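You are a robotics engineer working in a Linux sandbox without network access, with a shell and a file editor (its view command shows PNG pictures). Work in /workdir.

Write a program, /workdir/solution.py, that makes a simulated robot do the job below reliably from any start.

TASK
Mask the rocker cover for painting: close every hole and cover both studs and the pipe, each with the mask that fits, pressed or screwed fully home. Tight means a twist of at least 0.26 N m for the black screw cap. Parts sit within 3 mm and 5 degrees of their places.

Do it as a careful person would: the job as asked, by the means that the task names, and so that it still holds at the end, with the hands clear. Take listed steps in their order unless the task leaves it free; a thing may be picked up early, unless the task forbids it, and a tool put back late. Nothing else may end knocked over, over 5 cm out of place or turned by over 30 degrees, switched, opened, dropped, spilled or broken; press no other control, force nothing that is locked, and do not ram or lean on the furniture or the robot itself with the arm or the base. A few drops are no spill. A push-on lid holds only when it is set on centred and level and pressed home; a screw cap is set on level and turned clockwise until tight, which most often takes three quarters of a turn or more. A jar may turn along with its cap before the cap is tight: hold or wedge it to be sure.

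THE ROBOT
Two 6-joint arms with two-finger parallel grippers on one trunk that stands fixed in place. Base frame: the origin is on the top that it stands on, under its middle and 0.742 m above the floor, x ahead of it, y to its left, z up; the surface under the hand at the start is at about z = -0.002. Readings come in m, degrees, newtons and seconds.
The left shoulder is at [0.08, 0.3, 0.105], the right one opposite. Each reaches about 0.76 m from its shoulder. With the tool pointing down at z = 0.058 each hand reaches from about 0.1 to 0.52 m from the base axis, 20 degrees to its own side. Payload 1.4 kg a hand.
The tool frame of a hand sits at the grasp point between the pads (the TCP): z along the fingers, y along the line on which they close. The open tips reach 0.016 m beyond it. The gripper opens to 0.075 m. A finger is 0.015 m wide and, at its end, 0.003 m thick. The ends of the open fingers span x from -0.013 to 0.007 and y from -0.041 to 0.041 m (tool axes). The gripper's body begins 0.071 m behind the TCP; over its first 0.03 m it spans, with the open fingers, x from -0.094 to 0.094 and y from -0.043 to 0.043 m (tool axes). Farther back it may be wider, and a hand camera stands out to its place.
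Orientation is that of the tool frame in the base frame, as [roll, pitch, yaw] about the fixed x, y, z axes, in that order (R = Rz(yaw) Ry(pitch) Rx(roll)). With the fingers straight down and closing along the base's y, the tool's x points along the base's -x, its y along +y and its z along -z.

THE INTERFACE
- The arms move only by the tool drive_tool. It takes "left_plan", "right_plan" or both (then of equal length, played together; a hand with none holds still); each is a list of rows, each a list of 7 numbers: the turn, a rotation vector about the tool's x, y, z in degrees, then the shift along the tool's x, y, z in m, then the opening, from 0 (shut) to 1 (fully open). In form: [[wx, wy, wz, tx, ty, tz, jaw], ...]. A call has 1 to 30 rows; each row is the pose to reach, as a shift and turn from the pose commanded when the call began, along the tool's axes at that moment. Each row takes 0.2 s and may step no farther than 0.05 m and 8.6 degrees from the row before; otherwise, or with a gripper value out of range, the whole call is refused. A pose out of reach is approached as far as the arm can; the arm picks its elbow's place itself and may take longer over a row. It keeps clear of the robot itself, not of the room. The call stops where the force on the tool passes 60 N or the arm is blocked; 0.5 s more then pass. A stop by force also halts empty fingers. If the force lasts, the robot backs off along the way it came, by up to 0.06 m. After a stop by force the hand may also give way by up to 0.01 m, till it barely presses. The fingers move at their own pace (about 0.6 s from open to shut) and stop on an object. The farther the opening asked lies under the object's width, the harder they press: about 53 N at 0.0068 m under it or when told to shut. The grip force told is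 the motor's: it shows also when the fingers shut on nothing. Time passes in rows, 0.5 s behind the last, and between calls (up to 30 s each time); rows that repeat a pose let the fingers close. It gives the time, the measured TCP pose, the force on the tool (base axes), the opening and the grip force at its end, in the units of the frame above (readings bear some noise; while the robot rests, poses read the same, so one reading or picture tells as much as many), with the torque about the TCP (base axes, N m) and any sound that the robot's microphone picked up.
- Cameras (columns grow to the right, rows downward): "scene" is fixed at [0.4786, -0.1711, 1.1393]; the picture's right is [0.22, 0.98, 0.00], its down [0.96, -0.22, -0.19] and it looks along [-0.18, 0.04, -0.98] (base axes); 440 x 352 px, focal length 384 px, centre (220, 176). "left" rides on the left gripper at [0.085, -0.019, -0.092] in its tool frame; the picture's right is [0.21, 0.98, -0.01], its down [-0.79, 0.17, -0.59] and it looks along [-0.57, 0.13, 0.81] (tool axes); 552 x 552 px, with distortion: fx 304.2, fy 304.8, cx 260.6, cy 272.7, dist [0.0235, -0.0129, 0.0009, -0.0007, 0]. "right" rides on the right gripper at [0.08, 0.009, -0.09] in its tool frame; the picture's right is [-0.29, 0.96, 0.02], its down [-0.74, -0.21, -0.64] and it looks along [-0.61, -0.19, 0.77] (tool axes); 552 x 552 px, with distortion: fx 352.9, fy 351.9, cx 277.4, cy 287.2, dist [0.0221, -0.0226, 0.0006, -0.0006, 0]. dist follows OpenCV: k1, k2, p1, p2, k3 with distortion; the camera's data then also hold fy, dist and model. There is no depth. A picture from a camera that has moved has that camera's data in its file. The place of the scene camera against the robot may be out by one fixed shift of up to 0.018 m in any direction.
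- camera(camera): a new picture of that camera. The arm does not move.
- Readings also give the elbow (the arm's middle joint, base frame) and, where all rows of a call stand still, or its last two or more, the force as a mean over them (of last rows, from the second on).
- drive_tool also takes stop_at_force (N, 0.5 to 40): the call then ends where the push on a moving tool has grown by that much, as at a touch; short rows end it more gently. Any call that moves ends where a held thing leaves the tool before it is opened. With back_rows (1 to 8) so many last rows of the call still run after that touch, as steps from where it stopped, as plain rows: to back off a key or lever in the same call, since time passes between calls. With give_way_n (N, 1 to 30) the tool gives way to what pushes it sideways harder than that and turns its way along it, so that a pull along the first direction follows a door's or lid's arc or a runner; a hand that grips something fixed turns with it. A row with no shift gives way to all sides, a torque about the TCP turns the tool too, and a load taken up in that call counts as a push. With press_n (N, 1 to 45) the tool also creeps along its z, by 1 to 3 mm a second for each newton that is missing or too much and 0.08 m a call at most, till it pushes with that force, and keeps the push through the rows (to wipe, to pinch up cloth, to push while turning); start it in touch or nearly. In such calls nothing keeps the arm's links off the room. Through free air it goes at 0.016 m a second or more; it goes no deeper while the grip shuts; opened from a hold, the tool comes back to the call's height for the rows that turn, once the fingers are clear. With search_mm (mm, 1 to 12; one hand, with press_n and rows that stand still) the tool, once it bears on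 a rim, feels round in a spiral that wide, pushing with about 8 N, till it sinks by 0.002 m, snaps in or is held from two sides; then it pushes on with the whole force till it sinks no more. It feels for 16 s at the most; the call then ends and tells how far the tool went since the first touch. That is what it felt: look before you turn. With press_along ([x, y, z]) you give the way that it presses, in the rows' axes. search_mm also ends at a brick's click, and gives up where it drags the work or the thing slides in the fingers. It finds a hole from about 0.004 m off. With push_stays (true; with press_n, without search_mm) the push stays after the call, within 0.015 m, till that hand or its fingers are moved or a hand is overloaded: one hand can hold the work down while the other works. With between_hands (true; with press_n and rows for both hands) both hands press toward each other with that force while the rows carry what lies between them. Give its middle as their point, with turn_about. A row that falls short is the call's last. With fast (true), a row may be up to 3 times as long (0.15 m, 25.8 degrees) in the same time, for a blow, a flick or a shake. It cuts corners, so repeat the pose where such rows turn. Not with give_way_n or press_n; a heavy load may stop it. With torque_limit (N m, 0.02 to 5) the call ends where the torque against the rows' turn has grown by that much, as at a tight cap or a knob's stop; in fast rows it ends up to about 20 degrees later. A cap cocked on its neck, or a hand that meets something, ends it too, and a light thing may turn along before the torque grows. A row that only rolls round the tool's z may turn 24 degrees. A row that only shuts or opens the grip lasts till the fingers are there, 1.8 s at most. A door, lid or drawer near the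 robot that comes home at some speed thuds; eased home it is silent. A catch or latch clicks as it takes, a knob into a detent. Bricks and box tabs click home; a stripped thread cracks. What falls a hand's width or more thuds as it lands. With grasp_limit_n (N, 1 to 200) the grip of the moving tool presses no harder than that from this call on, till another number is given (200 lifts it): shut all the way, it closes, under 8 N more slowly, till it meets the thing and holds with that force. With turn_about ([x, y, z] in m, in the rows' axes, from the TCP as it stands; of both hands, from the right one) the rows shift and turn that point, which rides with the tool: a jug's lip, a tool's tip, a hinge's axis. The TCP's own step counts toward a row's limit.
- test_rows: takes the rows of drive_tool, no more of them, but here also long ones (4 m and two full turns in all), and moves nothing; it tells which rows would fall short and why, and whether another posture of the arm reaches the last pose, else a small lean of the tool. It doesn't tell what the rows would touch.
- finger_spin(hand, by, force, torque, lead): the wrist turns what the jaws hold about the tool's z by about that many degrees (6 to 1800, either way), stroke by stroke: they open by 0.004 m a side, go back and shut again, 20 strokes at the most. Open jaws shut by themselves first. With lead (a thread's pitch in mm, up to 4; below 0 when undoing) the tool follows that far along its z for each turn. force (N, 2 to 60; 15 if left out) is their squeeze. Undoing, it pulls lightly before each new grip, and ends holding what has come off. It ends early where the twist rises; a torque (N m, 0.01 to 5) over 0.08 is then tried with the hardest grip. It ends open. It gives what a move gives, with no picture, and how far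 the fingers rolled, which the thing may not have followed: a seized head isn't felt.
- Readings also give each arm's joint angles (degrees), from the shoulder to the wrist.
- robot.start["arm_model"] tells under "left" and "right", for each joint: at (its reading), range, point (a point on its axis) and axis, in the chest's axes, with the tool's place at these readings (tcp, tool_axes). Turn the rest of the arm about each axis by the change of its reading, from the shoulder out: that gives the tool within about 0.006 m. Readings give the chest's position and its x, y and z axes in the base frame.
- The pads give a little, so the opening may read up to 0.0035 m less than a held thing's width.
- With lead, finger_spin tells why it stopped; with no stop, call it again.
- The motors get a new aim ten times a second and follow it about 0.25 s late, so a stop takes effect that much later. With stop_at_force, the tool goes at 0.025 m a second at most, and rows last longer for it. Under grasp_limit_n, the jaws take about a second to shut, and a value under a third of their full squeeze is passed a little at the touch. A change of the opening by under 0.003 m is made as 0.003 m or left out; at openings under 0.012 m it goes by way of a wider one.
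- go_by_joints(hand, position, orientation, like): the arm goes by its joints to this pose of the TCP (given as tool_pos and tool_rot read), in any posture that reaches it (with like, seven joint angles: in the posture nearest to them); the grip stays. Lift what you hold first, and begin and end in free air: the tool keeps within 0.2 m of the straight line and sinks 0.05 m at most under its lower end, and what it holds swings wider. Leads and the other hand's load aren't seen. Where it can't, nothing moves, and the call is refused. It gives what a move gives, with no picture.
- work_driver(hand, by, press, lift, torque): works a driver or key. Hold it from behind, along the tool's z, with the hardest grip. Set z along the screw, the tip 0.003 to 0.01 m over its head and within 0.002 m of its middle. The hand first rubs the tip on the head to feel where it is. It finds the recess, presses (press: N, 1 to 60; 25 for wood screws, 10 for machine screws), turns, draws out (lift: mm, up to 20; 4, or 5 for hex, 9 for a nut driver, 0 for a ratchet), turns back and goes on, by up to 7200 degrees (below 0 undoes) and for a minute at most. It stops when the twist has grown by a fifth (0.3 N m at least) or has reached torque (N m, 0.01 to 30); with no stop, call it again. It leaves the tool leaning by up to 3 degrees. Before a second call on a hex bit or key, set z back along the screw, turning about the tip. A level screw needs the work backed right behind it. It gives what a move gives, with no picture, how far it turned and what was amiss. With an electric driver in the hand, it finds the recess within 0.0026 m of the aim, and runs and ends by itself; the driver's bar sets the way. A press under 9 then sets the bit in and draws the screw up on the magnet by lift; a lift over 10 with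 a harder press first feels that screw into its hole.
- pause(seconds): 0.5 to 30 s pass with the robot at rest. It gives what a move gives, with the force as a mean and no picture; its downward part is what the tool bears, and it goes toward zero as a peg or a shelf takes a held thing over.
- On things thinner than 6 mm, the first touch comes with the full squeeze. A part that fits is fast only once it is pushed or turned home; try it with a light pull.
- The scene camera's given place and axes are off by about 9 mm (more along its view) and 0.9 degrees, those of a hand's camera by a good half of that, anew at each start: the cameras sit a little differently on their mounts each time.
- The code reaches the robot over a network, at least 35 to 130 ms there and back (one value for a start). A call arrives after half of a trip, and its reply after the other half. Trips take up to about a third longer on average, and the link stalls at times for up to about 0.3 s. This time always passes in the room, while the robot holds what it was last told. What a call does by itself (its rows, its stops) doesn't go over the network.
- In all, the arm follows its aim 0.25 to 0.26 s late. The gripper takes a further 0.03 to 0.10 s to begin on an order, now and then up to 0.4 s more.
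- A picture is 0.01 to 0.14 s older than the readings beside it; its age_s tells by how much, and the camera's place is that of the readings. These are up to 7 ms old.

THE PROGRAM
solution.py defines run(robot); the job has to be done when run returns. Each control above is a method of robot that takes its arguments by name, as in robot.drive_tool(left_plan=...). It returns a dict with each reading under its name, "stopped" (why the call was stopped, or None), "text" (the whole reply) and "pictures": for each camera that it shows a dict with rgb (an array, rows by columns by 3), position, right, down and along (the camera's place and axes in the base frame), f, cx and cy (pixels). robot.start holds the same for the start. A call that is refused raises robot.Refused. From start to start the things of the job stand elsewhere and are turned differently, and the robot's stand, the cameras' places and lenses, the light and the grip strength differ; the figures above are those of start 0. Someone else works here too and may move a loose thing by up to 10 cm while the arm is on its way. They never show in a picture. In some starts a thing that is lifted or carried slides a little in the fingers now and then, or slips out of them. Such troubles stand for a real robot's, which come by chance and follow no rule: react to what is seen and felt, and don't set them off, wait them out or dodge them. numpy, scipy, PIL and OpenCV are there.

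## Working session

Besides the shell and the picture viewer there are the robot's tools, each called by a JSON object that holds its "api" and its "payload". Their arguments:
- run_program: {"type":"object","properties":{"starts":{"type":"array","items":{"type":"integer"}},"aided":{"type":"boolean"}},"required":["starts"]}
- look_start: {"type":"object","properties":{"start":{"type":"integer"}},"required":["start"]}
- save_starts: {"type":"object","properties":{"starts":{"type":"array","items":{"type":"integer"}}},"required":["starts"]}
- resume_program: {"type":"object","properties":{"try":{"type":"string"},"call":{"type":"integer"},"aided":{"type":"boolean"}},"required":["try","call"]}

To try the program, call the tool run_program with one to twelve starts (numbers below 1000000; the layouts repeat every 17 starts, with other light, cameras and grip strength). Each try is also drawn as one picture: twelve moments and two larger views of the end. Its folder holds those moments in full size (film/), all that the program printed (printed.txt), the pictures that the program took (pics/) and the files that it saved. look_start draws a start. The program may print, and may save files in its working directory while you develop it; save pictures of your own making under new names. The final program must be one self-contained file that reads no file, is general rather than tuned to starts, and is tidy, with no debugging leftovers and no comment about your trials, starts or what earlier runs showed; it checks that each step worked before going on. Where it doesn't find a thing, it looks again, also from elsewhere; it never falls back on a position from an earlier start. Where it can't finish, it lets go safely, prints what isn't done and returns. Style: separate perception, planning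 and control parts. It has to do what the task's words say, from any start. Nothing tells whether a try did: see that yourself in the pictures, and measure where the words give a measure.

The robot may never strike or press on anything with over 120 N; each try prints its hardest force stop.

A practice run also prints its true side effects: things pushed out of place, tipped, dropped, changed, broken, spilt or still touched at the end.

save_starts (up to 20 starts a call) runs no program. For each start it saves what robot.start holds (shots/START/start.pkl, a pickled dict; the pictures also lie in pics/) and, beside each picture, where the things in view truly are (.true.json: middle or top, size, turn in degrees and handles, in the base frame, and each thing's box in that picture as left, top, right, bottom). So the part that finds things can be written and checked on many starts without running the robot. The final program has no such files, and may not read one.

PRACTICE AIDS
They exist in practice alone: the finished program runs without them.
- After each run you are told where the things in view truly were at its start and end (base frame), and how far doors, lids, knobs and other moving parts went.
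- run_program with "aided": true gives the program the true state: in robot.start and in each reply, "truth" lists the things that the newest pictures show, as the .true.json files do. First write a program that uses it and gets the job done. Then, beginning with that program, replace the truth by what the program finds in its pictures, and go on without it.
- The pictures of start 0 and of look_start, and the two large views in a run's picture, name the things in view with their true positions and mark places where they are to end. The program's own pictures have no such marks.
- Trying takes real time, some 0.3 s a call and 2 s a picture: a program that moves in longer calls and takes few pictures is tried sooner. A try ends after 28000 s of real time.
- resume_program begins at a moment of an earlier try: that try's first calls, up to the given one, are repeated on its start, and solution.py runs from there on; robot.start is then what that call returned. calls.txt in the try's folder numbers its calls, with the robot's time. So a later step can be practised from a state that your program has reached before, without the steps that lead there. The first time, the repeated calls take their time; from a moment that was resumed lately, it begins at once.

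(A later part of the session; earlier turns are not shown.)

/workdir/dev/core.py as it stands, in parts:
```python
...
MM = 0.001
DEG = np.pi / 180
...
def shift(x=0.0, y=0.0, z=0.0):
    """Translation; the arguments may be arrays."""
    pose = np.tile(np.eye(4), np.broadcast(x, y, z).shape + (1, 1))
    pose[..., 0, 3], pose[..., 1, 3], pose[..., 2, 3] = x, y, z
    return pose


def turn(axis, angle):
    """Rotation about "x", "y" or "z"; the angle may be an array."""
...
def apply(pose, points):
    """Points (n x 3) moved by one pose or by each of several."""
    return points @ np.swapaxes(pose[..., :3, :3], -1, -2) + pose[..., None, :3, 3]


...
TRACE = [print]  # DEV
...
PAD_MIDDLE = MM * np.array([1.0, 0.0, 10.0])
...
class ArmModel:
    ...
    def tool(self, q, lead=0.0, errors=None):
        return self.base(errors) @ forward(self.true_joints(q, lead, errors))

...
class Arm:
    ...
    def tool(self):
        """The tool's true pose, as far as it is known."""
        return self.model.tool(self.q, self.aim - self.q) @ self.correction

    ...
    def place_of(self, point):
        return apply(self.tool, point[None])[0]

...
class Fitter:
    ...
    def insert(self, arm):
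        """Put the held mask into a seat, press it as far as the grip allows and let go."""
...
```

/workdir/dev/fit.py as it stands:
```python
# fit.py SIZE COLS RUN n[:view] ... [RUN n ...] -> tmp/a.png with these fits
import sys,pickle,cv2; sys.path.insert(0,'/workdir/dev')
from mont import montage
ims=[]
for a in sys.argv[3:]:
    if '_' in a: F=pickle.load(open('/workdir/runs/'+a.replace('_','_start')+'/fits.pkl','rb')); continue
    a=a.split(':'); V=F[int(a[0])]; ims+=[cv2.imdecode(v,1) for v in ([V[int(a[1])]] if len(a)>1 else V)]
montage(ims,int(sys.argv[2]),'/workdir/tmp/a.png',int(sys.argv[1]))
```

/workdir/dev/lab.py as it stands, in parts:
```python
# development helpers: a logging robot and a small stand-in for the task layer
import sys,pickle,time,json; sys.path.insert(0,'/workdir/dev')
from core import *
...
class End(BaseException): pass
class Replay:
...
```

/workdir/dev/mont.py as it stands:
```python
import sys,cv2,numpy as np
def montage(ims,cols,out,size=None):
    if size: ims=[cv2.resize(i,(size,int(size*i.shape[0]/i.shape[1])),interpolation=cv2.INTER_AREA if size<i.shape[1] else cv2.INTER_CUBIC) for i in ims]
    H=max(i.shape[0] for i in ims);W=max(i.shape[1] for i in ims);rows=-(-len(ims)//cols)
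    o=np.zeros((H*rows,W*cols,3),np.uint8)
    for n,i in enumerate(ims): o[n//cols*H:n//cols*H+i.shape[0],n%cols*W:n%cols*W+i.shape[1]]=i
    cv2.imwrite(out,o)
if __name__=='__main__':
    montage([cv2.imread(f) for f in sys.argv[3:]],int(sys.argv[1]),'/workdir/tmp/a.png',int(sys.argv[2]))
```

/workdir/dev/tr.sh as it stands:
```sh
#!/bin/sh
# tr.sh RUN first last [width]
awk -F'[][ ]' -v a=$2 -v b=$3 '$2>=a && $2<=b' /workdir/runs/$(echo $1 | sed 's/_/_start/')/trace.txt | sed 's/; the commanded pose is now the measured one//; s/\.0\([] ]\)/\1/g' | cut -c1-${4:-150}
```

```bash
cd /workdir && cat src/25_masks.py
```

```text
# ======================================================================================
# Perception: the masks
# ======================================================================================

def colour_values(view):
    """Redness, yellowness and brightness of each pixel; shade hardly changes the first two."""
    logs = np.log(cv2.GaussianBlur(view.rgb.astype(np.float32), (0, 0), 0.8) + 25)
    return np.dstack([logs[..., 0] - logs[..., 1], logs[..., 1] - logs[..., 2], logs[..., 1]])


def tint(values, colour, grey):
    """How far colours lie inside (positive) or outside those of a mask; `grey` is the cover's."""
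    red, yellow, light = np.moveaxis(values, -1, 0)
    if colour == "yellow":
        return np.minimum(yellow - 0.5 * red - 0.4, 4 * (0.35 - np.abs(red - 0.13)))
    if colour == "warm":
        return red - 0.42
    if colour == "green":
        return np.minimum(0.2 * yellow - red - 0.13, 2 * yellow - 0.1)
    if colour == "blue":
        return np.minimum(-red - yellow - 0.4, -3 * yellow - 0.3)
    warmth = red + yellow - float(grey[0] + grey[1])
    return np.minimum(0.25 - 2 * np.abs(warmth + 0.03), float(grey[2]) - light - 0.3)


def disc(diameter):
    return cv2.getStructuringElement(cv2.MORPH_ELLIPSE, (int(diameter) | 1,) * 2)


def main_blob(marked, weights, gap):
    """The group of marked pixels that weighs most; parts less than `gap` apart belong together."""
    marked = cv2.morphologyEx(marked.astype(np.uint8), cv2.MORPH_OPEN, np.ones((3, 3)))
    labels = cv2.connectedComponents(cv2.dilate(marked, disc(gap)))[1] * marked
    return labels == 1 + np.bincount(labels.ravel(), weights.ravel(), 2)[1:].argmax()


def ramp(values, middle, width):
    return np.clip(0.5 + (values - middle) / width, 0, 1)


class Shape:
    """Convex solids as a camera sees them. The `unsure` ones may be hidden in a hole."""

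    def __init__(self, solids, unsure=(), lines=()):
        self.solids, self.unsure = list(solids), list(unsure)
        self.planes, segments = [], [np.stack([line, np.roll(line, 1, 0)], 1) for line in lines]
        for solid in self.solids:
            hull = ConvexHull(solid)
            normals = hull.equations[:, :3]
            self.planes.append(np.unique(hull.equations.round(6), axis=0))
            is_sharp = angle_between(normals[:, None], normals[hull.neighbors]) > 25 * DEG
            face, corner = np.nonzero(is_sharp & (hull.neighbors > np.arange(len(normals))[:, None]))
            segments.append(solid[hull.simplices[face[:, None], (corner[:, None] + [1, 2]) % 3]])
        self.creases = np.vstack(segments)

    def is_visible(self, points, eye):
        visible = np.ones(len(points), bool)
        for planes in self.planes:
            outside, slope = points @ planes[:, :3].T + planes[:, 3] + 0.1 * MM, (eye - points) @ planes[:, :3].T
            crossing = -outside / (slope + 1e-12)
            visible &= np.where(slope < 0, crossing, 0).max(1) > np.where(slope < 0, 1, crossing).min(1)
        return visible

    def edges(self, view, pose):
        """Points on the visible edges, their pixels and normals, and which are on the outline."""
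        hulls, segments = [], []
        for solid in self.solids + self.unsure:
            pixels = view.project(apply(pose, solid))
            order = cv2.convexHull(pixels.astype(np.float32), returnPoints=False)[:, 0]
            hulls.append((pixels[order], unit(pixels[np.roll(order, -1)] - pixels[order])[:, ::-1] * [1, -1]))
            segments.append(solid[np.c_[order, np.roll(order, -1)]])
        segments[len(self.solids):] = [self.creases]
        owners = np.repeat([*range(len(self.solids)), -1], [len(group) for group in segments])
        segments = np.vstack(segments)
        spans = np.diff(view.project(apply(pose, segments)), axis=1)[:, 0]
        run = np.r_[0, np.cumsum(norm(spans) + 1e-6)]
        places = np.arange(0, run[-1] - 0.1, max(EDGE_STEP, run[-1] / 1500))
        index, share = np.divmod(np.interp(places, run, np.arange(len(run))), 1)
        index = index.astype(int)
        points = segments[index, 0] + share[:, None] * (segments[index, 1] - segments[index, 0])
        pixels, normals, owners = view.project(apply(pose, points)), unit(spans[index])[:, ::-1] * [1, -1], owners[index]
        beyond = np.array([((pixels[:, None] - corners) * sides).sum(2).max(1) for corners, sides in hulls])
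        is_own = owners == np.arange(len(hulls))[:, None]
        is_outer = (is_own | (beyond > 1)).all(0) & (owners >= 0)
        is_inner = (beyond < -1).any(0) & (is_own | (np.abs(beyond) > 0.5)).all(0)
        is_inner[is_inner] = self.is_visible(points[is_inner], apply(inverse(pose), view.eye[None]))
        return [values[is_outer | is_inner] for values in (points, pixels, normals, is_outer)]


class Patch:
    """What one view shows of a mask that lies within `reach` of a point.

    Its likeness is 1 where the mask's colour shows, and 0.5 where shade or sheen may hide it."""

    def __init__(self, view, kind, point, reach):
        self.view, self.slack = view, view.slack
        self.pixel_size = norm(point - view.eye) / view.focal[0]
        self.colours = cv2.GaussianBlur(np.sqrt(view.rgb + np.float32(10)), (0, 0), 0.7)
        shown, away, values = view.hidden == 0, view.distances_from(point), colour_values(view)
        near, weights = shown & (away < 1.2 * kind.radius + reach), np.exp(-(away / (kind.radius + reach)) ** 2)
        strength = tint(values, kind.colour, view.grey)
        core = np.argsort(np.where(near, -strength * weights, np.inf), axis=None)[:1 + int(0.2 * kind.area / self.pixel_size ** 2)]
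        if kind.colour != "black":
            hue = unit(np.median(values.reshape(-1, 3)[core, :2], 0))
            strength -= 1.5 * np.maximum(np.abs(values[..., :2] @ [-hue[1], hue[0]]) - 0.15, 0) * (strength > 0) * np.minimum(2 * strength, 1)
        outer = np.median(strength[near]) if near.any() else 0.0
        contrast = strength.ravel()[core].mean() - outer
        level = max(outer + 0.5 * contrast, 0.0)
        self.blob = main_blob(near & (strength > level), weights, 4.5 * MM / self.pixel_size)
        for _ in range(3):
            gap = cv2.distanceTransform((~self.blob).astype(np.uint8), cv2.DIST_L2, 3)
            around = shown & (gap > 3) & (gap < 12) & (strength < level)
            if around.any():
                outer = np.percentile(strength[around], 70)
                contrast = np.percentile(strength[self.blob], 80) - outer
                level = outer + 0.4 * contrast
                self.blob = main_blob(near & (strength > level), weights, 4.5 * MM / self.pixel_size)
        contrast = max(contrast, 0.05)
        is_faint = ramp(strength, max(outer + 0.15 * contrast, min(level, 0.0)), 0.15 * contrast)
        is_dark = 1 - ramp(self.colours.max(2), 7.0, 1.0)
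        self.likeness = np.maximum(ramp(strength, level, 0.5 * contrast), 0.5 * np.maximum(is_faint, is_dark)).astype(np.float32)
        self.pixels = np.argwhere(self.blob)[:, ::-1].astype(float)

    def profiles(self, pixels, normals, reach):
        """Steps along the normals, and at each the change of colour and the fall in likeness."""
        steps = np.arange(-reach - 2, reach + 2.1, 0.5)
        lines = pixels[:, None] + normals[:, None] * steps[:, None]
        colours, likeness = sample(self.colours, lines), np.clip(sample(self.likeness, lines), 0, 1)
        shown = self.view.shows(lines)
        counts = shown[:, :-8] & shown[:, 8:] & (np.maximum(likeness[:, :-8], likeness[:, 8:]) > 0.25)
        return steps[4:-4], norm(colours[:, 5:-3] - colours[:, 3:-5]) * counts, (likeness[:, :-8] - likeness[:, 8:]) * counts

    def crossings(self, pixels, normals, is_outer, reach):
        """Where the mask's edges cross these normals, and how sure each crossing is."""
        steps, change, fall = self.profiles(pixels, normals, reach)
        outer = np.clip(fall / 0.45, 0, 1) ** 2 * (1 - 0.5 * (steps / reach) ** 2)
        inner = (np.abs(fall) < 0.7) * np.exp(-0.5 * (steps / min(reach / 2, 2.5)) ** 2)
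        merit = change * np.where(is_outer[:, None], outer, inner)
        best = np.arange(len(merit)), merit.argmax(1)
        peak = change * (np.abs(steps - steps[best[1], None]) <= 1)
        places = np.where(is_outer, peak_places(merit), peak_places(peak))
        sharpness = ramp(change[best] - np.percentile(change, 30, axis=1), 0.3, 0.4) * inner[best]
        sureness = np.where(is_outer, np.clip(2 * fall[best] - 0.4, 0, 1), 0.7 * sharpness * (reach < 7))
        return pixels + normals * (steps[0] + 0.5 * places)[:, None], sureness * self.view.shows(pixels)

    def drawn(self, solids, pose, offset):
        canvas = np.zeros_like(self.view.hidden)
        for solid in solids:
            corners = np.clip(self.view.project(apply(pose, solid)) + offset, -5000, 5000)
            cv2.fillConvexPoly(canvas, cv2.convexHull((8 * corners).round().astype(np.int32)), 1, shift=3)
        return (canvas > 0) & (self.view.hidden == 0)

    def agreement(self, shape, pose, offset):
        """How well the shape at this pose overlaps with what is seen, and how well its edges show."""
        drawn = self.drawn(shape.solids, pose, offset)
        missed = self.blob & ~drawn & ~self.drawn(shape.unsure, pose, offset)
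        likeness = self.likeness[drawn]
        overlap = min(np.sum(likeness > 0.3), 2.5 * np.sum(likeness > 0.6)) / max(np.sum(drawn | missed), 1)
        _, pixels, normals, _ = shape.edges(self.view, pose)
        if not len(pixels):
            return 0.0, 0.0
        steps, change, _ = self.profiles(pixels + offset, normals, 3)
        peak = change[:, np.abs(steps) <= 1].max(1)
        support = (peak - change.min(1)) / (change.max(1) + 0.25) - 0.35
        return overlap, np.sum(support * self.view.shows(pixels + offset)) * EDGE_STEP / np.sqrt(len(self.pixels) + 100)


@dataclass
class Fit:
    pose: np.ndarray
    overlap: float
    merit: float


def fit_pose(shape, patches, pose, prior):
    """Fit the shape's edges to the patches. `prior` gives further residuals for a batch of poses.

    Each view may be out sideways by its slack, and its outline may lie a little in or out."""
    centre = shift(*np.vstack(shape.solids).mean(0))
    offsets, stride = np.zeros((len(patches), 3)), pose_spread(4, 15)
    for reach in (12, 10, 8, 6, 4, 3, 3, 3):
        pairs = []
        for patch, offset in zip(patches, offsets):
            points, pixels, normals, is_outer = shape.edges(patch.view, pose)
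            if len(points) < 5:
                return Fit(pose, 0.0, 0.0)
            pairs.append((points, normals, is_outer, *patch.crossings(pixels + offset[:2], normals, is_outer, reach)))

        def moved(batch):
            return pose @ centre @ to_pose(batch[..., :6] * stride) @ inverse(centre)

        def residuals(batch):
            poses, shifted = moved(batch), offsets + batch[:, 6:].reshape(len(batch), -1, 3)
            parts = [batch[:, :6], prior(poses)]
            for n, (patch, (points, normals, is_outer, edges, sureness)) in enumerate(zip(patches, pairs)):
                misses = ((patch.view.project(apply(poses, points)) + shifted[:, n, None, :2] - edges) * normals).sum(2)
                misses += shifted[:, n, 2:] * is_outer
                parts.append(misses * sureness / EDGE_NOISE / np.sqrt(1 + (3 * misses[0] / reach) ** 2))
                parts.append(shifted[:, n] * patch.pixel_size / [patch.slack, patch.slack, EDGE_BIAS])
            return np.hstack(parts)

        step = minimise(residuals, np.zeros(6 + offsets.size), 2)
        pose, offsets = moved(step), offsets + step[6:].reshape(-1, 3)
    overlap, support = np.mean([patch.agreement(shape, pose, offset[:2]) for patch, offset in zip(patches, offsets)], 0)
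    return Fit(pose, overlap, overlap + EDGE_WEIGHT * support)


EDGE_STEP = 2.0
EDGE_WEIGHT = 0.15
EDGE_NOISE = 1.5
EDGE_BIAS = 0.25 * MM


def attitudes(is_round):
    step = 8 if is_round else 15
    tilts = [(azimuth, tilt) for tilt in np.linspace(0, np.pi, 1 + 180 // step)
             for azimuth in np.linspace(0, 2 * np.pi, 1 + int(359 / step * np.sin(tilt)), endpoint=False)]
    azimuth, tilt = np.transpose(tilts)[..., None]
    spins = np.arange(0, 360, 360 if is_round else 20) * DEG
    return (turn("z", azimuth) @ turn("y", tilt) @ turn("z", spins - azimuth)).reshape(-1, 4, 4)


def likely_poses(shape, is_round, turns, patches, floor, count=6):
    """Unlike poses on a floor, among these turns, in which the shape's outline suits the patches best."""
    ring, misfit = circle(1, 16), np.zeros(len(turns))
    heights = floor - (turns[:, 2, :3] @ np.vstack(shape.solids).T).min(1)
    for patch in patches:
        contour = np.vstack(cv2.findContours(patch.blob.astype(np.uint8), cv2.RETR_EXTERNAL, cv2.CHAIN_APPROX_NONE)[0])
        rays = patch.view.rays(contour[:, 0].astype(float))
        sight = unit(rays.mean(0))
        axes = np.linalg.svd(sight[None])[2][1:]
        distance = (floor + 12 * MM - patch.view.eye[2]) / min(sight[2], -0.1)
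        seen = (rays @ axes.T @ ring.T * distance + patch.pixel_size / 2).astype(np.float32)
        directions = (ring @ axes @ turns[:, :3, :3]).astype(np.float32)
        extents = np.array([(directions @ solid.T.astype(np.float32)).max(2) for solid in shape.solids])
        offsets = (seen.max(0) - extents.max(0)) @ ring * 2 / len(ring)
        extents += offsets @ ring.T
        gaps = (seen[::1 + len(seen) // 40] - extents[:, :, None]).max(3).min(0)
        misfit += np.minimum(np.abs(gaps), 2.5 * MM).mean(1) + np.abs(seen.max(0) - extents.max(0)).mean(1)
    lines = sight * distance + offsets @ axes
    poses = shift(*(patch.view.eye + lines * ((heights - patch.view.eye[2]) / lines[:, 2])[:, None]).T) @ turns
    chosen = [poses[np.argmin(misfit - turns[:, 2, 2])]]
    for _ in range(count - 1):
        alike = angle_between(turns[:, :3, 2], chosen[-1][:3, 2]) < 20 * DEG
        misfit[alike & (is_round | (angle_between(turns[:, :3, 0], chosen[-1][:3, 0]) < 45 * DEG))] = np.inf
        chosen.append(poses[misfit.argmin()])
    return chosen


def shape_of(kind, is_sunk=False, squash=np.eye(4)):
    """A mask's shape: a plug may be sunk in a hole, and a cap is hollow and may be squashed."""
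    if kind.plug:
        return Shape(kind.head, kind.plug) if is_sunk else Shape(kind.solids)
    bore = np.c_[circle(BORE * kind.width / 2, 24), np.zeros(24)]
    return Shape([apply(squash, solid) for solid in kind.head], lines=[apply(squash, bore)])


BORE = 0.63


def end_merit(kind, patch, pose):
    """Whether the end of a cap that faces the camera is hollow or flat as it should be."""
    facing = unit(patch.view.eye - (pose @ shift(*kind.middle))[:3, 3]) @ pose[:3, 2]
    if kind.plug or abs(facing) < 0.3:
        return 0.0
    rings = [np.c_[circle(share * kind.width, 16), np.full(16, kind.height * (facing > 0))] for share in (0.1, 0.38)]
    inner, outer = np.median(sample(patch.colours, patch.view.project(apply(pose, np.array(rings)))).max(2), 1)
    return -np.sign(facing) * np.clip(0.95 - inner / outer, -0.03, 0.2)


def fit_resting(kind, patches, floor, is_sunk=False):
    """Fit a mask that rests on a surface at this height, or with its head on the rim of a hole in it."""
    shape, patch = shape_of(kind, is_sunk), patches[-1]
    points = np.vstack(shape.solids)
    centre = shift(z=(points[:, 2].min() + kind.height) / 2)

    def fit_from(pose):
        fit = fit_pose(shape, patches, pose, lambda poses: (apply(poses, points)[..., 2:].min(1) - floor) / (2.5 * MM))
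        fit.merit += sum(end_merit(kind, each, fit.pose) for each in patches) + 0.02 * (fit.pose[2, 2] > 0.8)
        fit.merit -= is_sunk * (0.05 + (fit.pose[2, 2] < 0.6))
        return fit

    turns = attitudes(kind.is_round)
    turns = turns[turns[:, 2, 2] > 0.6] if is_sunk else turns
    fits = [fit_from(pose) for pose in likely_poses(shape, kind.is_round, turns, patches, floor, 4 if is_sunk else 6)]
    for flip, is_mirrored in () if is_sunk else ((0, True), (np.pi, False), (np.pi, True)):
        pose = best_of(fits).pose @ centre @ turn("x", flip)
        if is_mirrored:
            sight = unit(pose[:3, 3] - patch.view.eye)
            pose[:3, :3] = (np.eye(3) - 2 * np.outer(sight, sight)) @ pose[:3, :3] * [1, -1, 1]
        fits.append(fit_from(pose @ inverse(centre)))
    trace("merits", np.array([(100 * fit.merit, np.arccos(fit.pose[2, 2]) / DEG) for fit in fits]).astype(int)) if VERBOSE else 0  # DEV
    return best_of(fits)


def best_of(fits):
    return max(fits, key=lambda fit: fit.merit)


def near_to(expected, frame, spread):
    """Prior that keeps a pose near the expected one; `spread` is in the axes of `frame`."""
    return lambda poses: to_twist(inverse(frame) @ poses @ inverse(expected) @ frame) / spread


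def held_shape(kind, held, opening, is_sunk=False):
    share = min((opening + 1.5 * MM) / kind.width, 1)
    return shape_of(kind, is_sunk, inverse(held) @ np.diag([1, share, 1, 1]) @ held)


def fit_held(kind, view, tool, held, opening, is_pushed=False):
    """Fit a mask that was last known to sit at `held` in the tool frame.

    It seldom turns in the fingers, so a fit that has it turned must be clearly the better.
    A plug is gripped too hard for a push to turn it."""
    shape, pad, expected = held_shape(kind, held, opening, is_pushed), tool @ shift(*PAD_MIDDLE), tool @ held
    patch = Patch(view, kind, apply(expected, kind.middle[None])[0], 6 * MM)
    fits = [fit_pose(shape, [patch], expected, near_to(expected, pad, PUSHED if is_pushed else GRIPPED))]
    angles = np.array([0, -18, 18, -36, 36, -60, 60]) * DEG
    for angle in angles[:0 if is_pushed and kind.plug else 3 if fits[0].merit > 1.25 else None]:
        slipped = turned_about(expected, pad[:3, 3], pad[:3, 1] * angle)
        fits.append(fit_pose(shape, [patch], slipped, near_to(slipped, pad, SLIPPED)))
        fits[-1].merit -= 0.05 + 0.1 * angle_between(fits[-1].pose[:3, 2], expected[:3, 2])
    fit = best_of(fits)
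    trace("merits", np.array([(100 * fit.merit, np.arccos(fit.pose[2, 2]) / DEG) for fit in fits]).astype(int)) if VERBOSE else 0  # DEV
    trace("held", kind, shape, fit, [patch], near_to(expected, pad, pose_spread(1, 1))(fit.pose))  # DEV
    return fit


# How far a mask may have moved in the fingers, along and about the tool's axes.
GRIPPED = pose_spread(1, 1) * [1.2, 0.7, 1.2, 2, 2.5, 2]
PUSHED = pose_spread(1, 1) * [0.4, 0.4, 4, 1, 1.5, 1]
SLIPPED = pose_spread(1, 1) * [4, 0.7, 4, 2, 6, 2]


def fit_seated(kind, view, home):
    """Fit a mask that sits in its seat, whether it is down or not."""
    shape = shape_of(kind, True)
    patch = Patch(view, kind, apply(home, np.vstack(kind.head)).mean(0) + 4 * MM * UP, 8 * MM)
    mouth, spread = home @ shift(z=kind.depth), pose_spread(1, 1) * [0.3, 0.3, 8, 4, 4, 3]
    starts = [shift(z=share * kind.depth) @ home for share in (0.0, 0.5)]
    fit = best_of([fit_pose(shape, [patch], start, near_to(home, mouth, spread)) for start in starts])
    if fit.overlap < 0.9 and not kind.is_screwed:
        for axis in circle(25 * DEG, 6):
            cocked = turned_about(starts[1], mouth[:3, 3], np.r_[axis, 0])
            other = fit_pose(shape, [patch], cocked, near_to(cocked, mouth, 2 * spread))
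            fit = best_of([fit, replace(other, merit=other.merit - 0.08)])
    trace("seated", kind, shape, fit, [patch], (fit.pose - home)[:3, 3] / MM)  # DEV
    return fit


def nearest_alike(kind, pose, reference):
    """The pose that looks the same as this one and is turned least against the reference."""
    spins = [0] if kind.is_keyed else np.arange(0, 360, 1 if kind.is_round else 180)
    poses = pose @ turn("z", np.array(spins) * DEG)
    return poses[(poses[:, :3, :3] * reference[:3, :3]).sum((1, 2)).argmax()]
```

```bash
cd /workdir && cat src/27_bench.py
```

```text
# ======================================================================================
# Perception: what is where on the bench
# ======================================================================================

@dataclass(eq=False)
class Seat:
    kind: Kind
    mouth: np.ndarray
    spin: float = 0.0
    is_taken: bool = False
    is_fast: bool = False
    seen: np.ndarray = None
    failures: int = 0

    @property
    def is_wanted(self):
        """Whether it is empty and not given up."""
        return not self.is_taken and self.failures < 8

    @property
    def height(self):
        """How far above home its mask stood when last seen."""
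        return self.seen[2, 3] - self.home[2, 3]

    @property
    def tilt(self):
        return angle_between(self.seen[:3, 2], UP)

    @property
    def home(self):
        return self.mouth @ shift(z=-self.kind.depth) @ turn("z", self.spin)

    @property
    def point(self):
        return self.mouth[:3, 3]

    @property
    def head(self):
        """Middle of what shows of the mask when it is home."""
        return apply(self.home, np.vstack(self.kind.head)).mean(0)


@dataclass(eq=False)
class Mask:
    """A loose mask, or something of its colour."""
    kind: Kind
    point: np.ndarray
    floor: float
    doubt: float
    oddness: float
    pose: np.ndarray = None
    patches: list = field(default_factory=list)
    failures: int = 0

    def set_pose(self, pose):
        self.pose, self.point, self.doubt = pose, (pose @ shift(*self.kind.middle))[:3, 3], 1 * MM

    @property
    def settled(self):
        """Its pose without the error in height that has it float or sink into its floor."""
        gaps = [self.floor - apply(self.pose, np.vstack(solids))[:, 2].min() for solids in (self.kind.solids, self.kind.head)]
        return shift(z=np.clip(min(gaps, key=abs), -4 * MM, 4 * MM)) @ self.pose

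    @property
    def block(self):
        if self.pose is None:
            return column(self.point, 0.8 * self.kind.radius + self.doubt / 2, self.floor + self.kind.height)
        points = apply(self.pose, self.kind.points)
        return column(self.point, norm((points - self.point)[:, :2]).max(), points[:, 2].max())


# Bounds of the oddness of what may be a mask.
LIKELY, UNLIKELY = 1.0, 3.0


class Bench:
    """The cover with its seats, the boards and the loose masks."""

    CELL = 2.5 * MM
    GRID = np.stack(np.meshgrid(np.arange(-0.1, 0.78, CELL), np.arange(-0.85, 0.85, CELL), 12 * MM), -1)[:, :, 0]

    def __init__(self, cover, scale, bases):
        self.cover, self.scale = cover, scale
        self.kinds = [kind.scaled(scale) for kind in KINDS]
        self.seats = [Seat(kind, self.on_cover(*mouth)) for kind, mouths in zip(self.kinds, SEATS) for mouth in mouths]
        self.stand = stand_blocks(bases)
        self.boards, self.masks = [], []

    def open_seats(self, kind, without=()):
        """The empty seats of a kind on which no other mask lies."""
        strays = [mask for mask in self.masks if mask.pose is not None and mask.oddness < LIKELY and mask not in without]
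        return [seat for seat in self.seats if seat.kind is kind and seat.is_wanted
                and all(norm((mask.point - seat.point)[:2]) > 20 * MM for mask in strays)]

    def unseat(self, seat):
        """From now on, count the mask in this seat as a loose one."""
        seat.is_taken = seat.is_fast = False
        mask = Mask(seat.kind, seat.head, apply(seat.seen, np.vstack(seat.kind.head))[:, 2].min(), 0.0, -0.5)
        mask.set_pose(seat.seen)
        self.masks.append(mask)

    def on_cover(self, x=0, y=0, z=0):
        return self.cover @ shift(*np.array([x, y, z]) * MM * self.scale)

    def sized_block(self, pose, *sizes):
        return block(pose, *np.array(sizes) * MM * self.scale)

    @property
    def surfaces(self):
        """Blocks on which a mask can rest."""
        return ([self.sized_block(self.cover, 221, 102, 7), self.sized_block(self.cover, 184, 78, 53, 15)]
                + [self.sized_block(pose, 76, 86, 22) for pose, _ in self.boards] + self.stand[:2])

    def blocks(self, without=()):
        """All obstacles but the arms and the given masks and seats."""
        blocks = self.surfaces + self.stand[2:] + [self.sized_block(self.cover, 197, 93, 16)]
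        blocks += [self.sized_block(self.on_cover(x, y), 30, 18, 22) for x in (-176, 176) for y in (-83, 83)]
        for seat in self.seats:
            if seat not in without:
                radius = norm(seat.kind.points[:, :2]).max()
                top = seat.home[2, 3] + seat.kind.height + 2 * MM if seat.is_taken else seat.point[2]
                blocks.append(column(seat.point, radius + 1 * MM, top))
        return blocks + [mask.block for mask in self.masks if mask not in without and mask.oddness < LIKELY]

    def floor_under(self, point, margin=0.0):
        beside = block_distances(self.surfaces, point)[0]
        return np.max(np.array(self.surfaces)[:, 6], where=beside < margin, initial=0.0)

    def cover_grey(self, view):
        """Colour values of the cover's top in this view, or None if too little of it shows."""
        spots = MM * self.scale * np.array(list(itertools.product(range(-165, 166, 10), range(-55, 56, 10), [52])))
        pixels = view.project(apply(self.cover, spots))
        pixels = pixels[view.shows(pixels)]
        return np.median(sample(colour_values(view), pixels[None])[0], 0) if len(pixels) > 12 else None

    def note_boards(self, view, rims):
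        holes = BOARD_HOLES * self.scale
        beside = block_distances(self.surfaces[1:2], view.on_level(rims.mean(1), 55 * MM))[0][:, 0]
        rims, used = rims[beside > 10 * MM], set()
        for pose, pairing in match_pattern(view, rims, holes, 4 * MM, 0.06):
            found = set(pairing[pairing >= 0])
            if len(found) >= 3 and holes[pairing >= 0, 3].sum() > 24 * MM and not found & used:
                used |= found
                doubt = norm(pose[:3, 3] - view.eye) / len(found)
                same = [board for board in self.boards if norm((board[0] - pose)[:3, 3]) < 0.13]
                if all(doubt < other or norm((place - pose)[:3, 3]) > 20 * MM + 2 * view.doubt for place, other in same):
                    self.boards = [board for board in self.boards if norm((board[0] - pose)[:3, 3]) >= 0.13] + [(pose, doubt)]

    def spots(self, view):
        """Each spot that stands out in a mask's colour: the colour, its cells, its contrast, and
        how much of its surround is hidden."""
        pixels = view.project(self.GRID)
        shown = view.shows(pixels) & (unit(view.eye - self.GRID)[..., 2] > 0.4)
        values = sample(colour_values(view), pixels)
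        for colour in dict.fromkeys(kind.colour for kind in self.kinds if shown.any()):
            strength = tint(values, colour, view.grey)
            signal = (4.5 - values[..., 2]) / 2 if colour == "black" else strength
            levels = np.clip(128 + 80 * np.where(shown, signal, np.median(signal[shown])), 0, 255).astype(np.uint8)
            rise = cv2.subtract(levels, cv2.medianBlur(levels, 41)) * (cv2.dilate(strength, disc(11)) > 0)
            marked = (rise > np.maximum(0.4 * cv2.dilate(rise, disc(15)), 8)).astype(np.uint8)
            marked = cv2.morphologyEx(marked, cv2.MORPH_OPEN, disc(9) if colour == "black" else np.ones((2, 2)))
            _, labels, boxes, _ = cv2.connectedComponentsWithStats(marked)
            for label, (x, y, width, height, _) in list(enumerate(boxes))[1:]:
                box = np.s_[max(y - 5, 0):y + height + 5, max(x - 5, 0):x + width + 5]
                spot = labels[box] == label
                ring = np.abs(cv2.distanceTransform((~spot).astype(np.uint8), cv2.DIST_L2, 3) - 3.5) < 1.5
                redness = np.median(values[box][spot, 0]) - view.grey[0]
                if shown[box][ring].any() and (colour != "yellow" or 0.04 < redness < 0.34):
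                    contrast = np.percentile(signal[box][spot], 80) - np.percentile(signal[box][ring & shown[box]], 75)
                    yield colour, self.GRID[box][spot], contrast, 1 - shown[box][ring].mean()

    def lookalikes(self, colour):
        """Places where something else than a loose mask has this colour."""
        places = [seat.head for seat in self.seats if seat.is_taken]
        if colour == "black":
            patterns = [(self.cover, COVER_HOLES[:6])] + [(pose, BOARD_HOLES) for pose, _ in self.boards]
            return places + [hole for pose, holes in patterns for hole in apply(pose, holes[:, :3] * self.scale)]
        return places + [self.on_cover(*brass)[:3, 3] for brass in BRASS if colour == "yellow"]

    def sightings(self, view):
        """The loose masks that a view shows; a spot counts for the colour that is plainest in it."""
        taken = []
        for colour, cells, contrast, hidden in sorted(self.spots(view), key=lambda spot: -len(spot[1]) * spot[2]):
            middle, is_black = cells.mean(0), colour == "black"
            ray = unit(middle - view.eye)
            for floor in sorted({surface[6] for surface in self.surfaces} | {0.0}, reverse=True):
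                point = view.eye + ray * (floor + 12 * MM - view.eye[2]) / ray[2]
                if self.floor_under(point, 3 * MM) >= floor:
                    break
            distance = norm(point - view.eye)
            shrink = distance / norm(middle - view.eye)
            area = len(cells) * -ray[2] * (shrink * self.CELL) ** 2 * (1.3 if is_black else 1.0)
            kind = min((kind for kind in self.kinds if kind.colour == colour), key=lambda kind: abs(np.log(area / kind.area)))
            extent = shrink * norm(np.cross(cells - middle, ray)).max() / kind.radius
            oddness = abs(np.log(area / kind.area)) + max(3 - 10 * contrast, 0) + 2 * max(extent - 1.15, 0) + 2 * hidden
            if is_black and not in_sight(self.surfaces[:2] + self.stand, view.eye[None], middle + 25 * MM * ray, 0.0)[0]:
                oddness += 1.2
            if oddness < UNLIKELY and all(norm(np.cross(place - view.eye, ray)) > 14 * MM for place in taken + self.lookalikes(colour)):
                taken.append(point)
                doubt = view.doubt + (0.006 * distance + 7 * MM * norm(ray[:2])) / -ray[2] + 20 * MM * hidden
                yield Mask(kind, point, floor, doubt, oddness)

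    def note_masks(self, view):
        """Bring the list of loose masks up to date."""
        unseen = list(self.masks)
        for new in list(self.sightings(view)):
            alike = [mask for mask in unseen if mask.kind.colour == new.kind.colour]
            old = min(alike, key=lambda mask: norm(mask.point - new.point), default=None)
            if old is None or norm(old.point - new.point) > 12 * MM + old.doubt + new.doubt:
                self.masks.append(new)
                continue
            unseen.remove(old)
            if new.doubt < old.doubt:
                old.point, old.floor, old.doubt = new.point, new.floor, new.doubt
            if new.oddness < old.oddness and old.pose is None:
                old.kind, old.oddness = new.kind, new.oddness
        for mask in unseen:
            way = view.eye - mask.point
            ring = view.project(mask.point + np.c_[circle(12 * MM + mask.doubt, 8), np.zeros(8)])
            if norm(way) < 0.4 and unit(way)[2] > 0.6 and view.shows(ring).all():
                if in_sight(self.surfaces + self.stand, view.eye[None], mask.point, 5 * MM):
                    self.masks.remove(mask)

    def refit(self, mask, view):
        """Fit a mask's kind and pose to this view and to the last one of it; returns the fit."""
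        if mask not in self.masks:
            self.masks.append(mask)
        kinds = [kind for kind in self.kinds if kind.colour == mask.kind.colour]
        patch = Patch(view, max(kinds, key=lambda kind: kind.radius), mask.point, 10 * MM + mask.doubt)
        if len(patch.pixels) * patch.pixel_size ** 2 < 0.25 * min(kind.area for kind in kinds):
            return Fit(None, 0.0, 0.0)
        for earlier in mask.patches:
            earlier.slack = 1.5 * MM
        patch.slack = 0.2 * MM
        mask.patches = mask.patches[-1:] + [patch]
        fits = []
        floors = [mask.floor] + [self.floor_under(mask.point, margin) for margin in (-15 * MM, 15 * MM)]
        for floor in dict.fromkeys(floors + [0.0, BOARD_HOLES[0, 2] * self.scale]):
            if floor in floors or all(fit.overlap < 0.88 for fit, _, _ in fits):
                fits += [(fit_resting(kind, mask.patches, floor), kind, floor) for kind in kinds]
                fits += [(fit_resting(kind, mask.patches, floor, True), kind, floor) for kind in kinds if kind.plug and floor > 15 * MM]
        for fit, kind, floor in fits:
            point = apply(fit.pose, kind.middle[None])[0]
            fit.merit += 0.1 * any(floor == self.floor_under(point, margin) for margin in (-6 * MM, 6 * MM))
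        fit, mask.kind, mask.floor = max(fits, key=lambda entry: entry[0].merit)
        mask.set_pose(fit.pose)
        trace("examine", mask.kind, shape_of(mask.kind), fit, mask.patches, mask.floor / MM)  # DEV
        self.masks = [each for each in self.masks if each is mask or norm(each.point - mask.point) > 12 * MM + 0.5 * each.doubt]
        return fit
```

```bash
cd /workdir && sh dev/tr.sh 024_4 100 330 170
```

```text
[101 t130] grip [0.8 -0.3 -0.5] 10.3 10.5 57.9
[103 t132] held #2 black tilt 3 ov 0.95/1.34 [-0.5 -0.3 -0.1 -0.1 1.3 0.8]
[106 t136] held #3 black tilt 2 ov 0.67/0.97 [0.1 -0 -0.1 -1.9 -0.8 0.7]
[112 t142] held #4 black tilt 2 ov 0.83/1.03 [0.3 -0.3 2.9 -0.3 -0.2 -0]
[112 t142] entry [0 4] [-3.5 3.1 -2.3] 6.9 true 0.07 1
[114 t144] held #5 black tilt 5 ov 0.86/0.93 [2.9 -0.5 -4.4 -2 1.6 -0.8]
[121 t151] held #6 black tilt 2 ov 0.84/1.16 [-0.2 0.7 -2.1 -0.1 -0.4 0.2]
[121 t151] entry [0 0] [-1.8 -0.7 -1.6] 7.5 true 0.066 0
[123 t153] held #7 black tilt 0 ov 0.81/1.10 [0.5 0.1 1.2 0.2 -1.2 0.1]
[131 t161] held #8 black tilt 1 ov 0.73/0.93 [0.1 -0.1 2.2 0.4 -1.1 0]
[131 t161] entry [0 0] [1.3 -0.8 0.3] 8.3 true 0.069 2
[133 t163] held #9 black tilt 3 ov 0.71/0.96 [0.3 0 -0.6 0.6 -2.9 -0.1]
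[144 t174] held #10 black tilt 2 ov 0.88/1.22 [-0.2 0.1 -2.4 0.4 -0.5 0]
[144 t174] entry [1 0] [-2 -0.8 -0.8] 3.8 true 0.066 0
[146 t176] held #11 black tilt 1 ov 0.84/1.18 [0.1 0 0.9 0.8 -2.6 -0.1]
[152 t182] held #12 black tilt 3 ov 0.70/0.97 [-0 -0.2 1.2 0.3 -2.3 -0.1]
[152 t182] entry [-1 0] [3 0.9 1.2] 9 true 0.069 2
[154 t184] held #13 black tilt 4 ov 0.65/0.94 [0.3 -0.1 -0.5 -0.4 -1.4 -0.5]
[161 t192] held #14 black tilt 2 ov 0.88/1.23 [-0 0.2 -1.2 0.4 -0.2 0.1]
[161 t192] entry [0 1] [-1.3 -0.6 -2] 2.4 true 0.066 0
[163 t193] held #15 black tilt 2 ov 0.83/1.03 [0.3 -0 2.5 -0.1 -0.2 -0.2]
[170 t201] held #16 black tilt 1 ov 0.75/0.97 [-0 -0.1 1.9 0.1 -1.8 0.1]
[170 t201] entry [0 -1] [2 -0.4 0.7] 9.1 true 0.069 2
[172 t203] held #17 black tilt 2 ov 0.68/0.95 [0.4 0.1 -0.3 0.2 -0.5 -0.2]
[178 t209] held #18 black tilt 2 ov 0.91/1.25 [-0.1 0.1 -1.8 0.5 -0.1 0.2]
[178 t209] entry [2 0] [-1.4 -0.6 -1.5] 1.8 true 0.066 0
[180 t211] held #19 black tilt 1 ov 0.91/1.23 [0.5 0 1.3 -0.1 -1.3 -0.1]
[185 t216] held #20 black tilt 0 ov 0.77/0.96 [0.1 -0.2 2.9 -0.1 -0 -0.2]
[185 t216] entry [-2 0] [1.6 1.1 -0.4] 8.3 true 0.069 2
[187 t218] held #21 black tilt 1 ov 0.72/0.94 [-0.4 0.1 -2 0.1 0.6 0.3]
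[193 t225] held #22 black tilt 2 ov 0.91/1.23 [-0.2 0.2 -2.7 0.2 -0.2 0.3]
[193 t225] entry [1.2 1] [-1.7 -0.8 -1] 7.7 true 0.066 0
[195 t226] held #23 black tilt 2 ov 0.91/1.23 [-0.3 0 0.5 0.6 0.2 0.1]
[209 t241] held #24 black tilt 0 ov 0.77/0.99 [0 -0.1 1.9 -0 -1.6 -0.2]
[209 t241] entry [-1.2 -1] [2.8 -0.1 0.5] 14.6 true 0.07 0
[211 t242] held #25 black tilt 2 ov 0.68/0.95 [0.1 -0 -0.8 -0 -1.7 -0]
[211 t242] SETBACK black screw cap it has turned in the fingers ['advance', 'insert', 'feel_in']
[213 t245] held #26 black tilt 4 ov 0.57/0.83 [-0 -0 -0.5 -0.1 -1.2 0.1]
[216 t247] held #27 black tilt 0 ov 0.77/1.08 [0.2 0 -0.1 0.1 -0 -0.5]
[223 t254] held #28 black tilt 2 ov 0.89/1.17 [0 -0.2 0.6 0.8 1.5 0.2]
[223 t254] entry [0 4] [-3.4 1.5 -0] 6.3 true 0.07 3
[225 t256] held #29 black tilt 3 ov 0.89/1.18 [0 0.1 0.2 0.8 1.2 0.1]
[232 t264] held #30 black tilt 2 ov 0.89/1.24 [-0.3 0.3 -2.4 0.1 -0.2 0.1]
[232 t264] entry [0 0] [-1.3 -1 -1.2] 5.3 true 0.066 0
[234 t266] held #31 black tilt 1 ov 0.88/1.17 [0.5 0.1 1.5 -0.2 -1.2 -0.6]
[239 t271] held #32 black tilt 2 ov 0.90/1.25 [-0.2 -0 0.3 0.2 0.4 0]
[239 t271] entry [0 0] [-1.5 -1 -0.8] 4.5 true 0.066 0
[241 t273] held #33 black tilt 2 ov 0.91/1.25 [-0.5 -0 0.7 0.6 0 -0.2]
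[246 t278] held #34 black tilt 2 ov 0.89/1.21 [-0.2 -0.1 0.1 0.3 0.3 0.1]
[246 t278] entry [1 0] [-1.3 -0.9 -0.9] 6 true 0.066 0
[248 t280] held #35 black tilt 0 ov 0.90/1.27 [0.6 0.2 0.8 0.4 -1.9 -1.2]
[253 t285] held #36 black tilt 2 ov 0.88/1.19 [-0.2 -0 0.3 0.3 0.4 0.3]
[253 t285] entry [-1 0] [-1.3 -1 -0.9] 5.5 true 0.066 0
[255 t287] held #37 black tilt 1 ov 0.88/1.20 [0.6 0 1.4 -0.9 -0.9 -0.3]
[262 t295] held #38 black tilt 2 ov 0.88/1.18 [-0.2 -0.1 0.2 0.2 0.5 0.3]
[262 t295] entry [0 1] [-1.3 -1 -1.1] 2.5 true 0.066 0
[264 t296] held #39 black tilt 1 ov 0.88/1.18 [0.5 0 0.8 0.5 -2.1 -0.6]
[271 t304] held #40 black tilt 1 ov 0.86/0.97 [0.2 0.2 5.7 -0 -1.2 0.1]
[271 t304] entry [0 -1] [0.9 0.2 -2.9] 9.7 true 0.07 2
[275 t309] seated #41 black tilt 18 ov 0.82/1.07 [-0.7 -3.1 -0.9]
[275 t309] SETBACK black screw cap it does not sit straight in its seat ['advance', 'insert', 'inspect']
[275 t309] next blue bung [193.9 -649.6 12] 0.0727 1
[278 t313] examine #42 blue [194.2 -644 16.5] tilt 0 ov 0.99/1.57 0
[278 t313] plan right -0.592 0 28 0 [-66 30 86 64 0 -4]
[281 t316] examine #43 blue [193.8 -644.1 15.9] tilt 1 ov 0.99/1.57 0
[286 t324] grip [0.2 -0.5 -1.1] 14 12.1 58.1
[288 t325] held #44 blue tilt 1 ov 0.91/1.23 [-1.6 -0.4 2 0.3 0.2 -0.1]
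[291 t329] held #45 blue tilt 0 ov 0.93/1.24 [-0.3 -0 0.1 0.2 -0.8 -0.2]
[297 t336] held #46 blue tilt 2 ov 0.99/1.29 [0.2 0.2 -0.1 -0.2 0.7 -0]
[297 t336] entry [0 0] [-1.3 -0.2 -6.1] 4.8 true 0.059 2
[298] press 6/7.8 12/3.3 20/1.7 27/-0.38 34/-7.7/snap
[307 t350] seated #47 blue tilt 1 ov 0.99/1.40 [-0.4 -0.1 -0.9]
[307 t350] next blue bung [366.4 65.4 12] 0.081 1
[310 t353] examine #48 blue [363.5 64.5 17.6] tilt 1 ov 0.99/1.48 0
[310 t353] plan left -0.429 0 28 10 [-36 21 99 47 2 4]
[313 t356] examine #49 blue [363.8 64.7 17.4] tilt 0 ov 0.98/1.51 0
[316 t362] grip [-0.3 0.8 -1.8] 14 12.1 58
[318 t364] held #50 blue tilt 2 ov 0.81/1.06 [-1.4 0.2 2.8 0.7 -1 -0.1]
[323 t370] held #51 blue tilt 1 ov 0.94/1.26 [0.3 -0.1 -0.2 -0.9 -0.5 0.2]
```

```bash
cd /workdir && cat > dev/t_blk.py <<'E'
import sys; sys.path.insert(0,'/workdir/dev')
from lab import *
import core
run=sys.argv[1]; R=Replay(run.replace('_','_start'),int(sys.argv[2])); core.print=lambda *a:0
def T(tag,*a):
    if tag=='entry' and a[0].kind.is_screwed:
        seat,arm,nudge=a; t=[t for t in R.log[R.n][2]['truth'] if t['name'].startswith('black')][0]
        c=[t for t in R.log[R.n][2]['truth'] if t['name'].startswith('rocker')][0]
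        hole=apply(shift(*c['centre'][:2])@turn('z',c['yaw']*DEG),np.array([[-80,39,0]])*MM*seat.kind.depth/.01)[0]
        print(run,R.n,nudge,'pad',(arm.place_of(PAD_MIDDLE)-seat.point)/MM,'est',((arm.tool@arm.held)[:3,3]-seat.point)/MM,'true',(t['centre']-hole)/MM,t['tilt'],flush=True)
    if tag=='screw': raise End()
TRACE[0]=T
try: core.run(R)
except End: pass
E
(python3 dev/t_blk.py 024_4 280; python3 dev/t_blk.py 024_1 280;python3 dev/t_blk.py 024_2 280;python3 dev/t_blk.py 024_3 280) > tmp/o1.txt & (for s in 0 5 6 7 8; do python3 dev/t_blk.py 024_$s 280; done) > tmp/o2.txt; wait; cat tmp/o1.txt tmp/o2.txt; python3 dev/fit.py 260 5 024_4 3 4 5 6 8 10 12 16 40 41
```

```text
024_4 112 [0. 4.] pad [-2.71  3.6  22.76] est [-3.53  3.13 -2.34] true [-2.56  3.19 70.  ] 1
024_4 121 [0. 0.] pad [ 0.18  0.29 19.58] est [-1.83 -0.68 -1.61] true [-0.56  0.19 66.  ] 0
024_4 131 [0. 0.] pad [ 3.07  0.66 22.67] est [ 1.28 -0.81  0.27] true [ 3.44  0.19 69.  ] 2
024_4 144 [1. 0.] pad [ 0.15  0.25 19.89] est [-2.   -0.83 -0.81] true [ 0.44 -0.81 66.  ] 0
024_4 152 [-1.  0.] pad [ 3.88  1.53 22.91] est [3.04 0.89 1.23] true [ 4.44  1.19 69.  ] 2
024_4 161 [0. 1.] pad [ 0.14  0.27 20.12] est [-1.26 -0.57 -2.03] true [ 0.44 -0.81 66.  ] 0
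024_4 170 [ 0. -1.] pad [ 3.11  0.55 23.26] est [ 2.05 -0.37  0.67] true [ 3.44  0.19 69.  ] 2
024_4 178 [2. 0.] pad [ 0.21  0.31 20.37] est [-1.38 -0.57 -1.53] true [ 0.44 -0.81 66.  ] 0
024_4 185 [-2.  0.] pad [ 3.32  2.15 23.47] est [ 1.61  1.1  -0.37] true [ 4.44  1.19 69.  ] 2
024_4 193 [1.2 1. ] pad [ 0.15  0.25 20.24] est [-1.66 -0.75 -1.02] true [ 0.44  0.19 66.  ] 0
024_4 209 [-1.2 -1. ] pad [ 4.35  0.82 23.16] est [ 2.8  -0.05  0.5 ] true [ 3.44  1.19 70.  ] 0
024_4 223 [0. 4.] pad [-1.47  3.26 23.3 ] est [-3.38  1.47 -0.03] true [-2.56  3.19 70.  ] 3
024_4 232 [0. 0.] pad [ 0.06  0.13 20.37] est [-1.27 -0.98 -1.15] true [ 0.44 -0.81 66.  ] 0
024_4 239 [0. 0.] pad [-0.16 -0.04 20.45] est [-1.47 -1.05 -0.76] true [ 0.44  0.19 66.  ] 0
024_4 246 [1. 0.] pad [-0.06  0.08 20.22] est [-1.28 -0.89 -0.88] true [ 0.44 -0.81 66.  ] 0
024_4 253 [-1.  0.] pad [-0.08 -0.02 20.21] est [-1.3  -0.97 -0.86] true [ 0.44 -0.81 66.  ] 0
024_4 262 [0. 1.] pad [ 0.01 -0.09 19.9 ] est [-1.26 -1.02 -1.07] true [ 0.44 -0.81 66.  ] 0
024_4 271 [ 0. -1.] pad [ 2.6   1.01 23.17] est [ 0.94  0.2  -2.88] true [ 3.44  1.19 70.  ] 2
024_1 134 [0. 4.] pad [ 5.49 -3.02 21.41] est [ 6.53 -1.44 -1.11] true [ 5.13 -1.75 73.  ] 2
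024_1 143 [0. 0.] pad [ 0.19 -1.85 17.89] est [ 0.5  -0.97 -6.12] true [-0.3  -0.46 69.  ] 0
024_2 149 [0. 4.] pad [ 1.7   4.53 26.32] est [ 1.95  3.8  -0.71] true [ 3.14  4.34 77.  ] 2
024_2 160 [0. 0.] pad [-0.26  1.03 22.35] est [-0.3  -0.48 -4.67] true [ 1.14  0.34 73.  ] 4
024_3 116 [0. 4.] pad [-3.2  -0.62 22.92] est [-3.74  0.08 -0.75] true [-3.92 -0.21 72.  ] 3
024_3 123 [0. 0.] pad [ 0.95  0.91 19.62] est [ 0.67  2.86 -7.45] true [ 0.08  0.79 69.  ] 0
024_0 118 [0. 4.] pad [-2.25  4.09 26.68] est [-3.48  4.31 -0.48] true [-2.54  4.33 85.  ] 3
024_0 130 [0. 0.] pad [ 0.81  0.5  23.2 ] est [ 0.58  0.95 -5.8 ] true [-0.54  0.33 82.  ] 0
024_5 110 [0. 4.] pad [-1.88  3.48 24.43] est [-2.69  3.41 -1.57] true [-3.    2.97 78.  ] 2
024_5 120 [0. 0.] pad [ 0.68  0.92 20.82] est [ 0.14  0.18 -5.87] true [-1.   -0.03 74.  ] 0
024_6 108 [0. 4.] pad [ 1.95  4.32 25.08] est [-0.    4.17 -0.07] true [-0.4   4.18 74.  ] 2
024_6 115 [0. 0.] pad [ 1.88  0.17 20.53] est [ 1.41 -0.26 -7.29] true [ 0.98 -0.51 70.  ] 0
024_7 120 [0. 4.] pad [ 3.64  1.95 24.44] est [ 3.23  1.01 -0.24] true [ 4.14  1.45 80.  ] 2
024_7 129 [0. 0.] pad [-1.52  1.9  23.18] est [-2.8   0.85 -4.02] true [-0.86  0.45 79.  ] 4
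```

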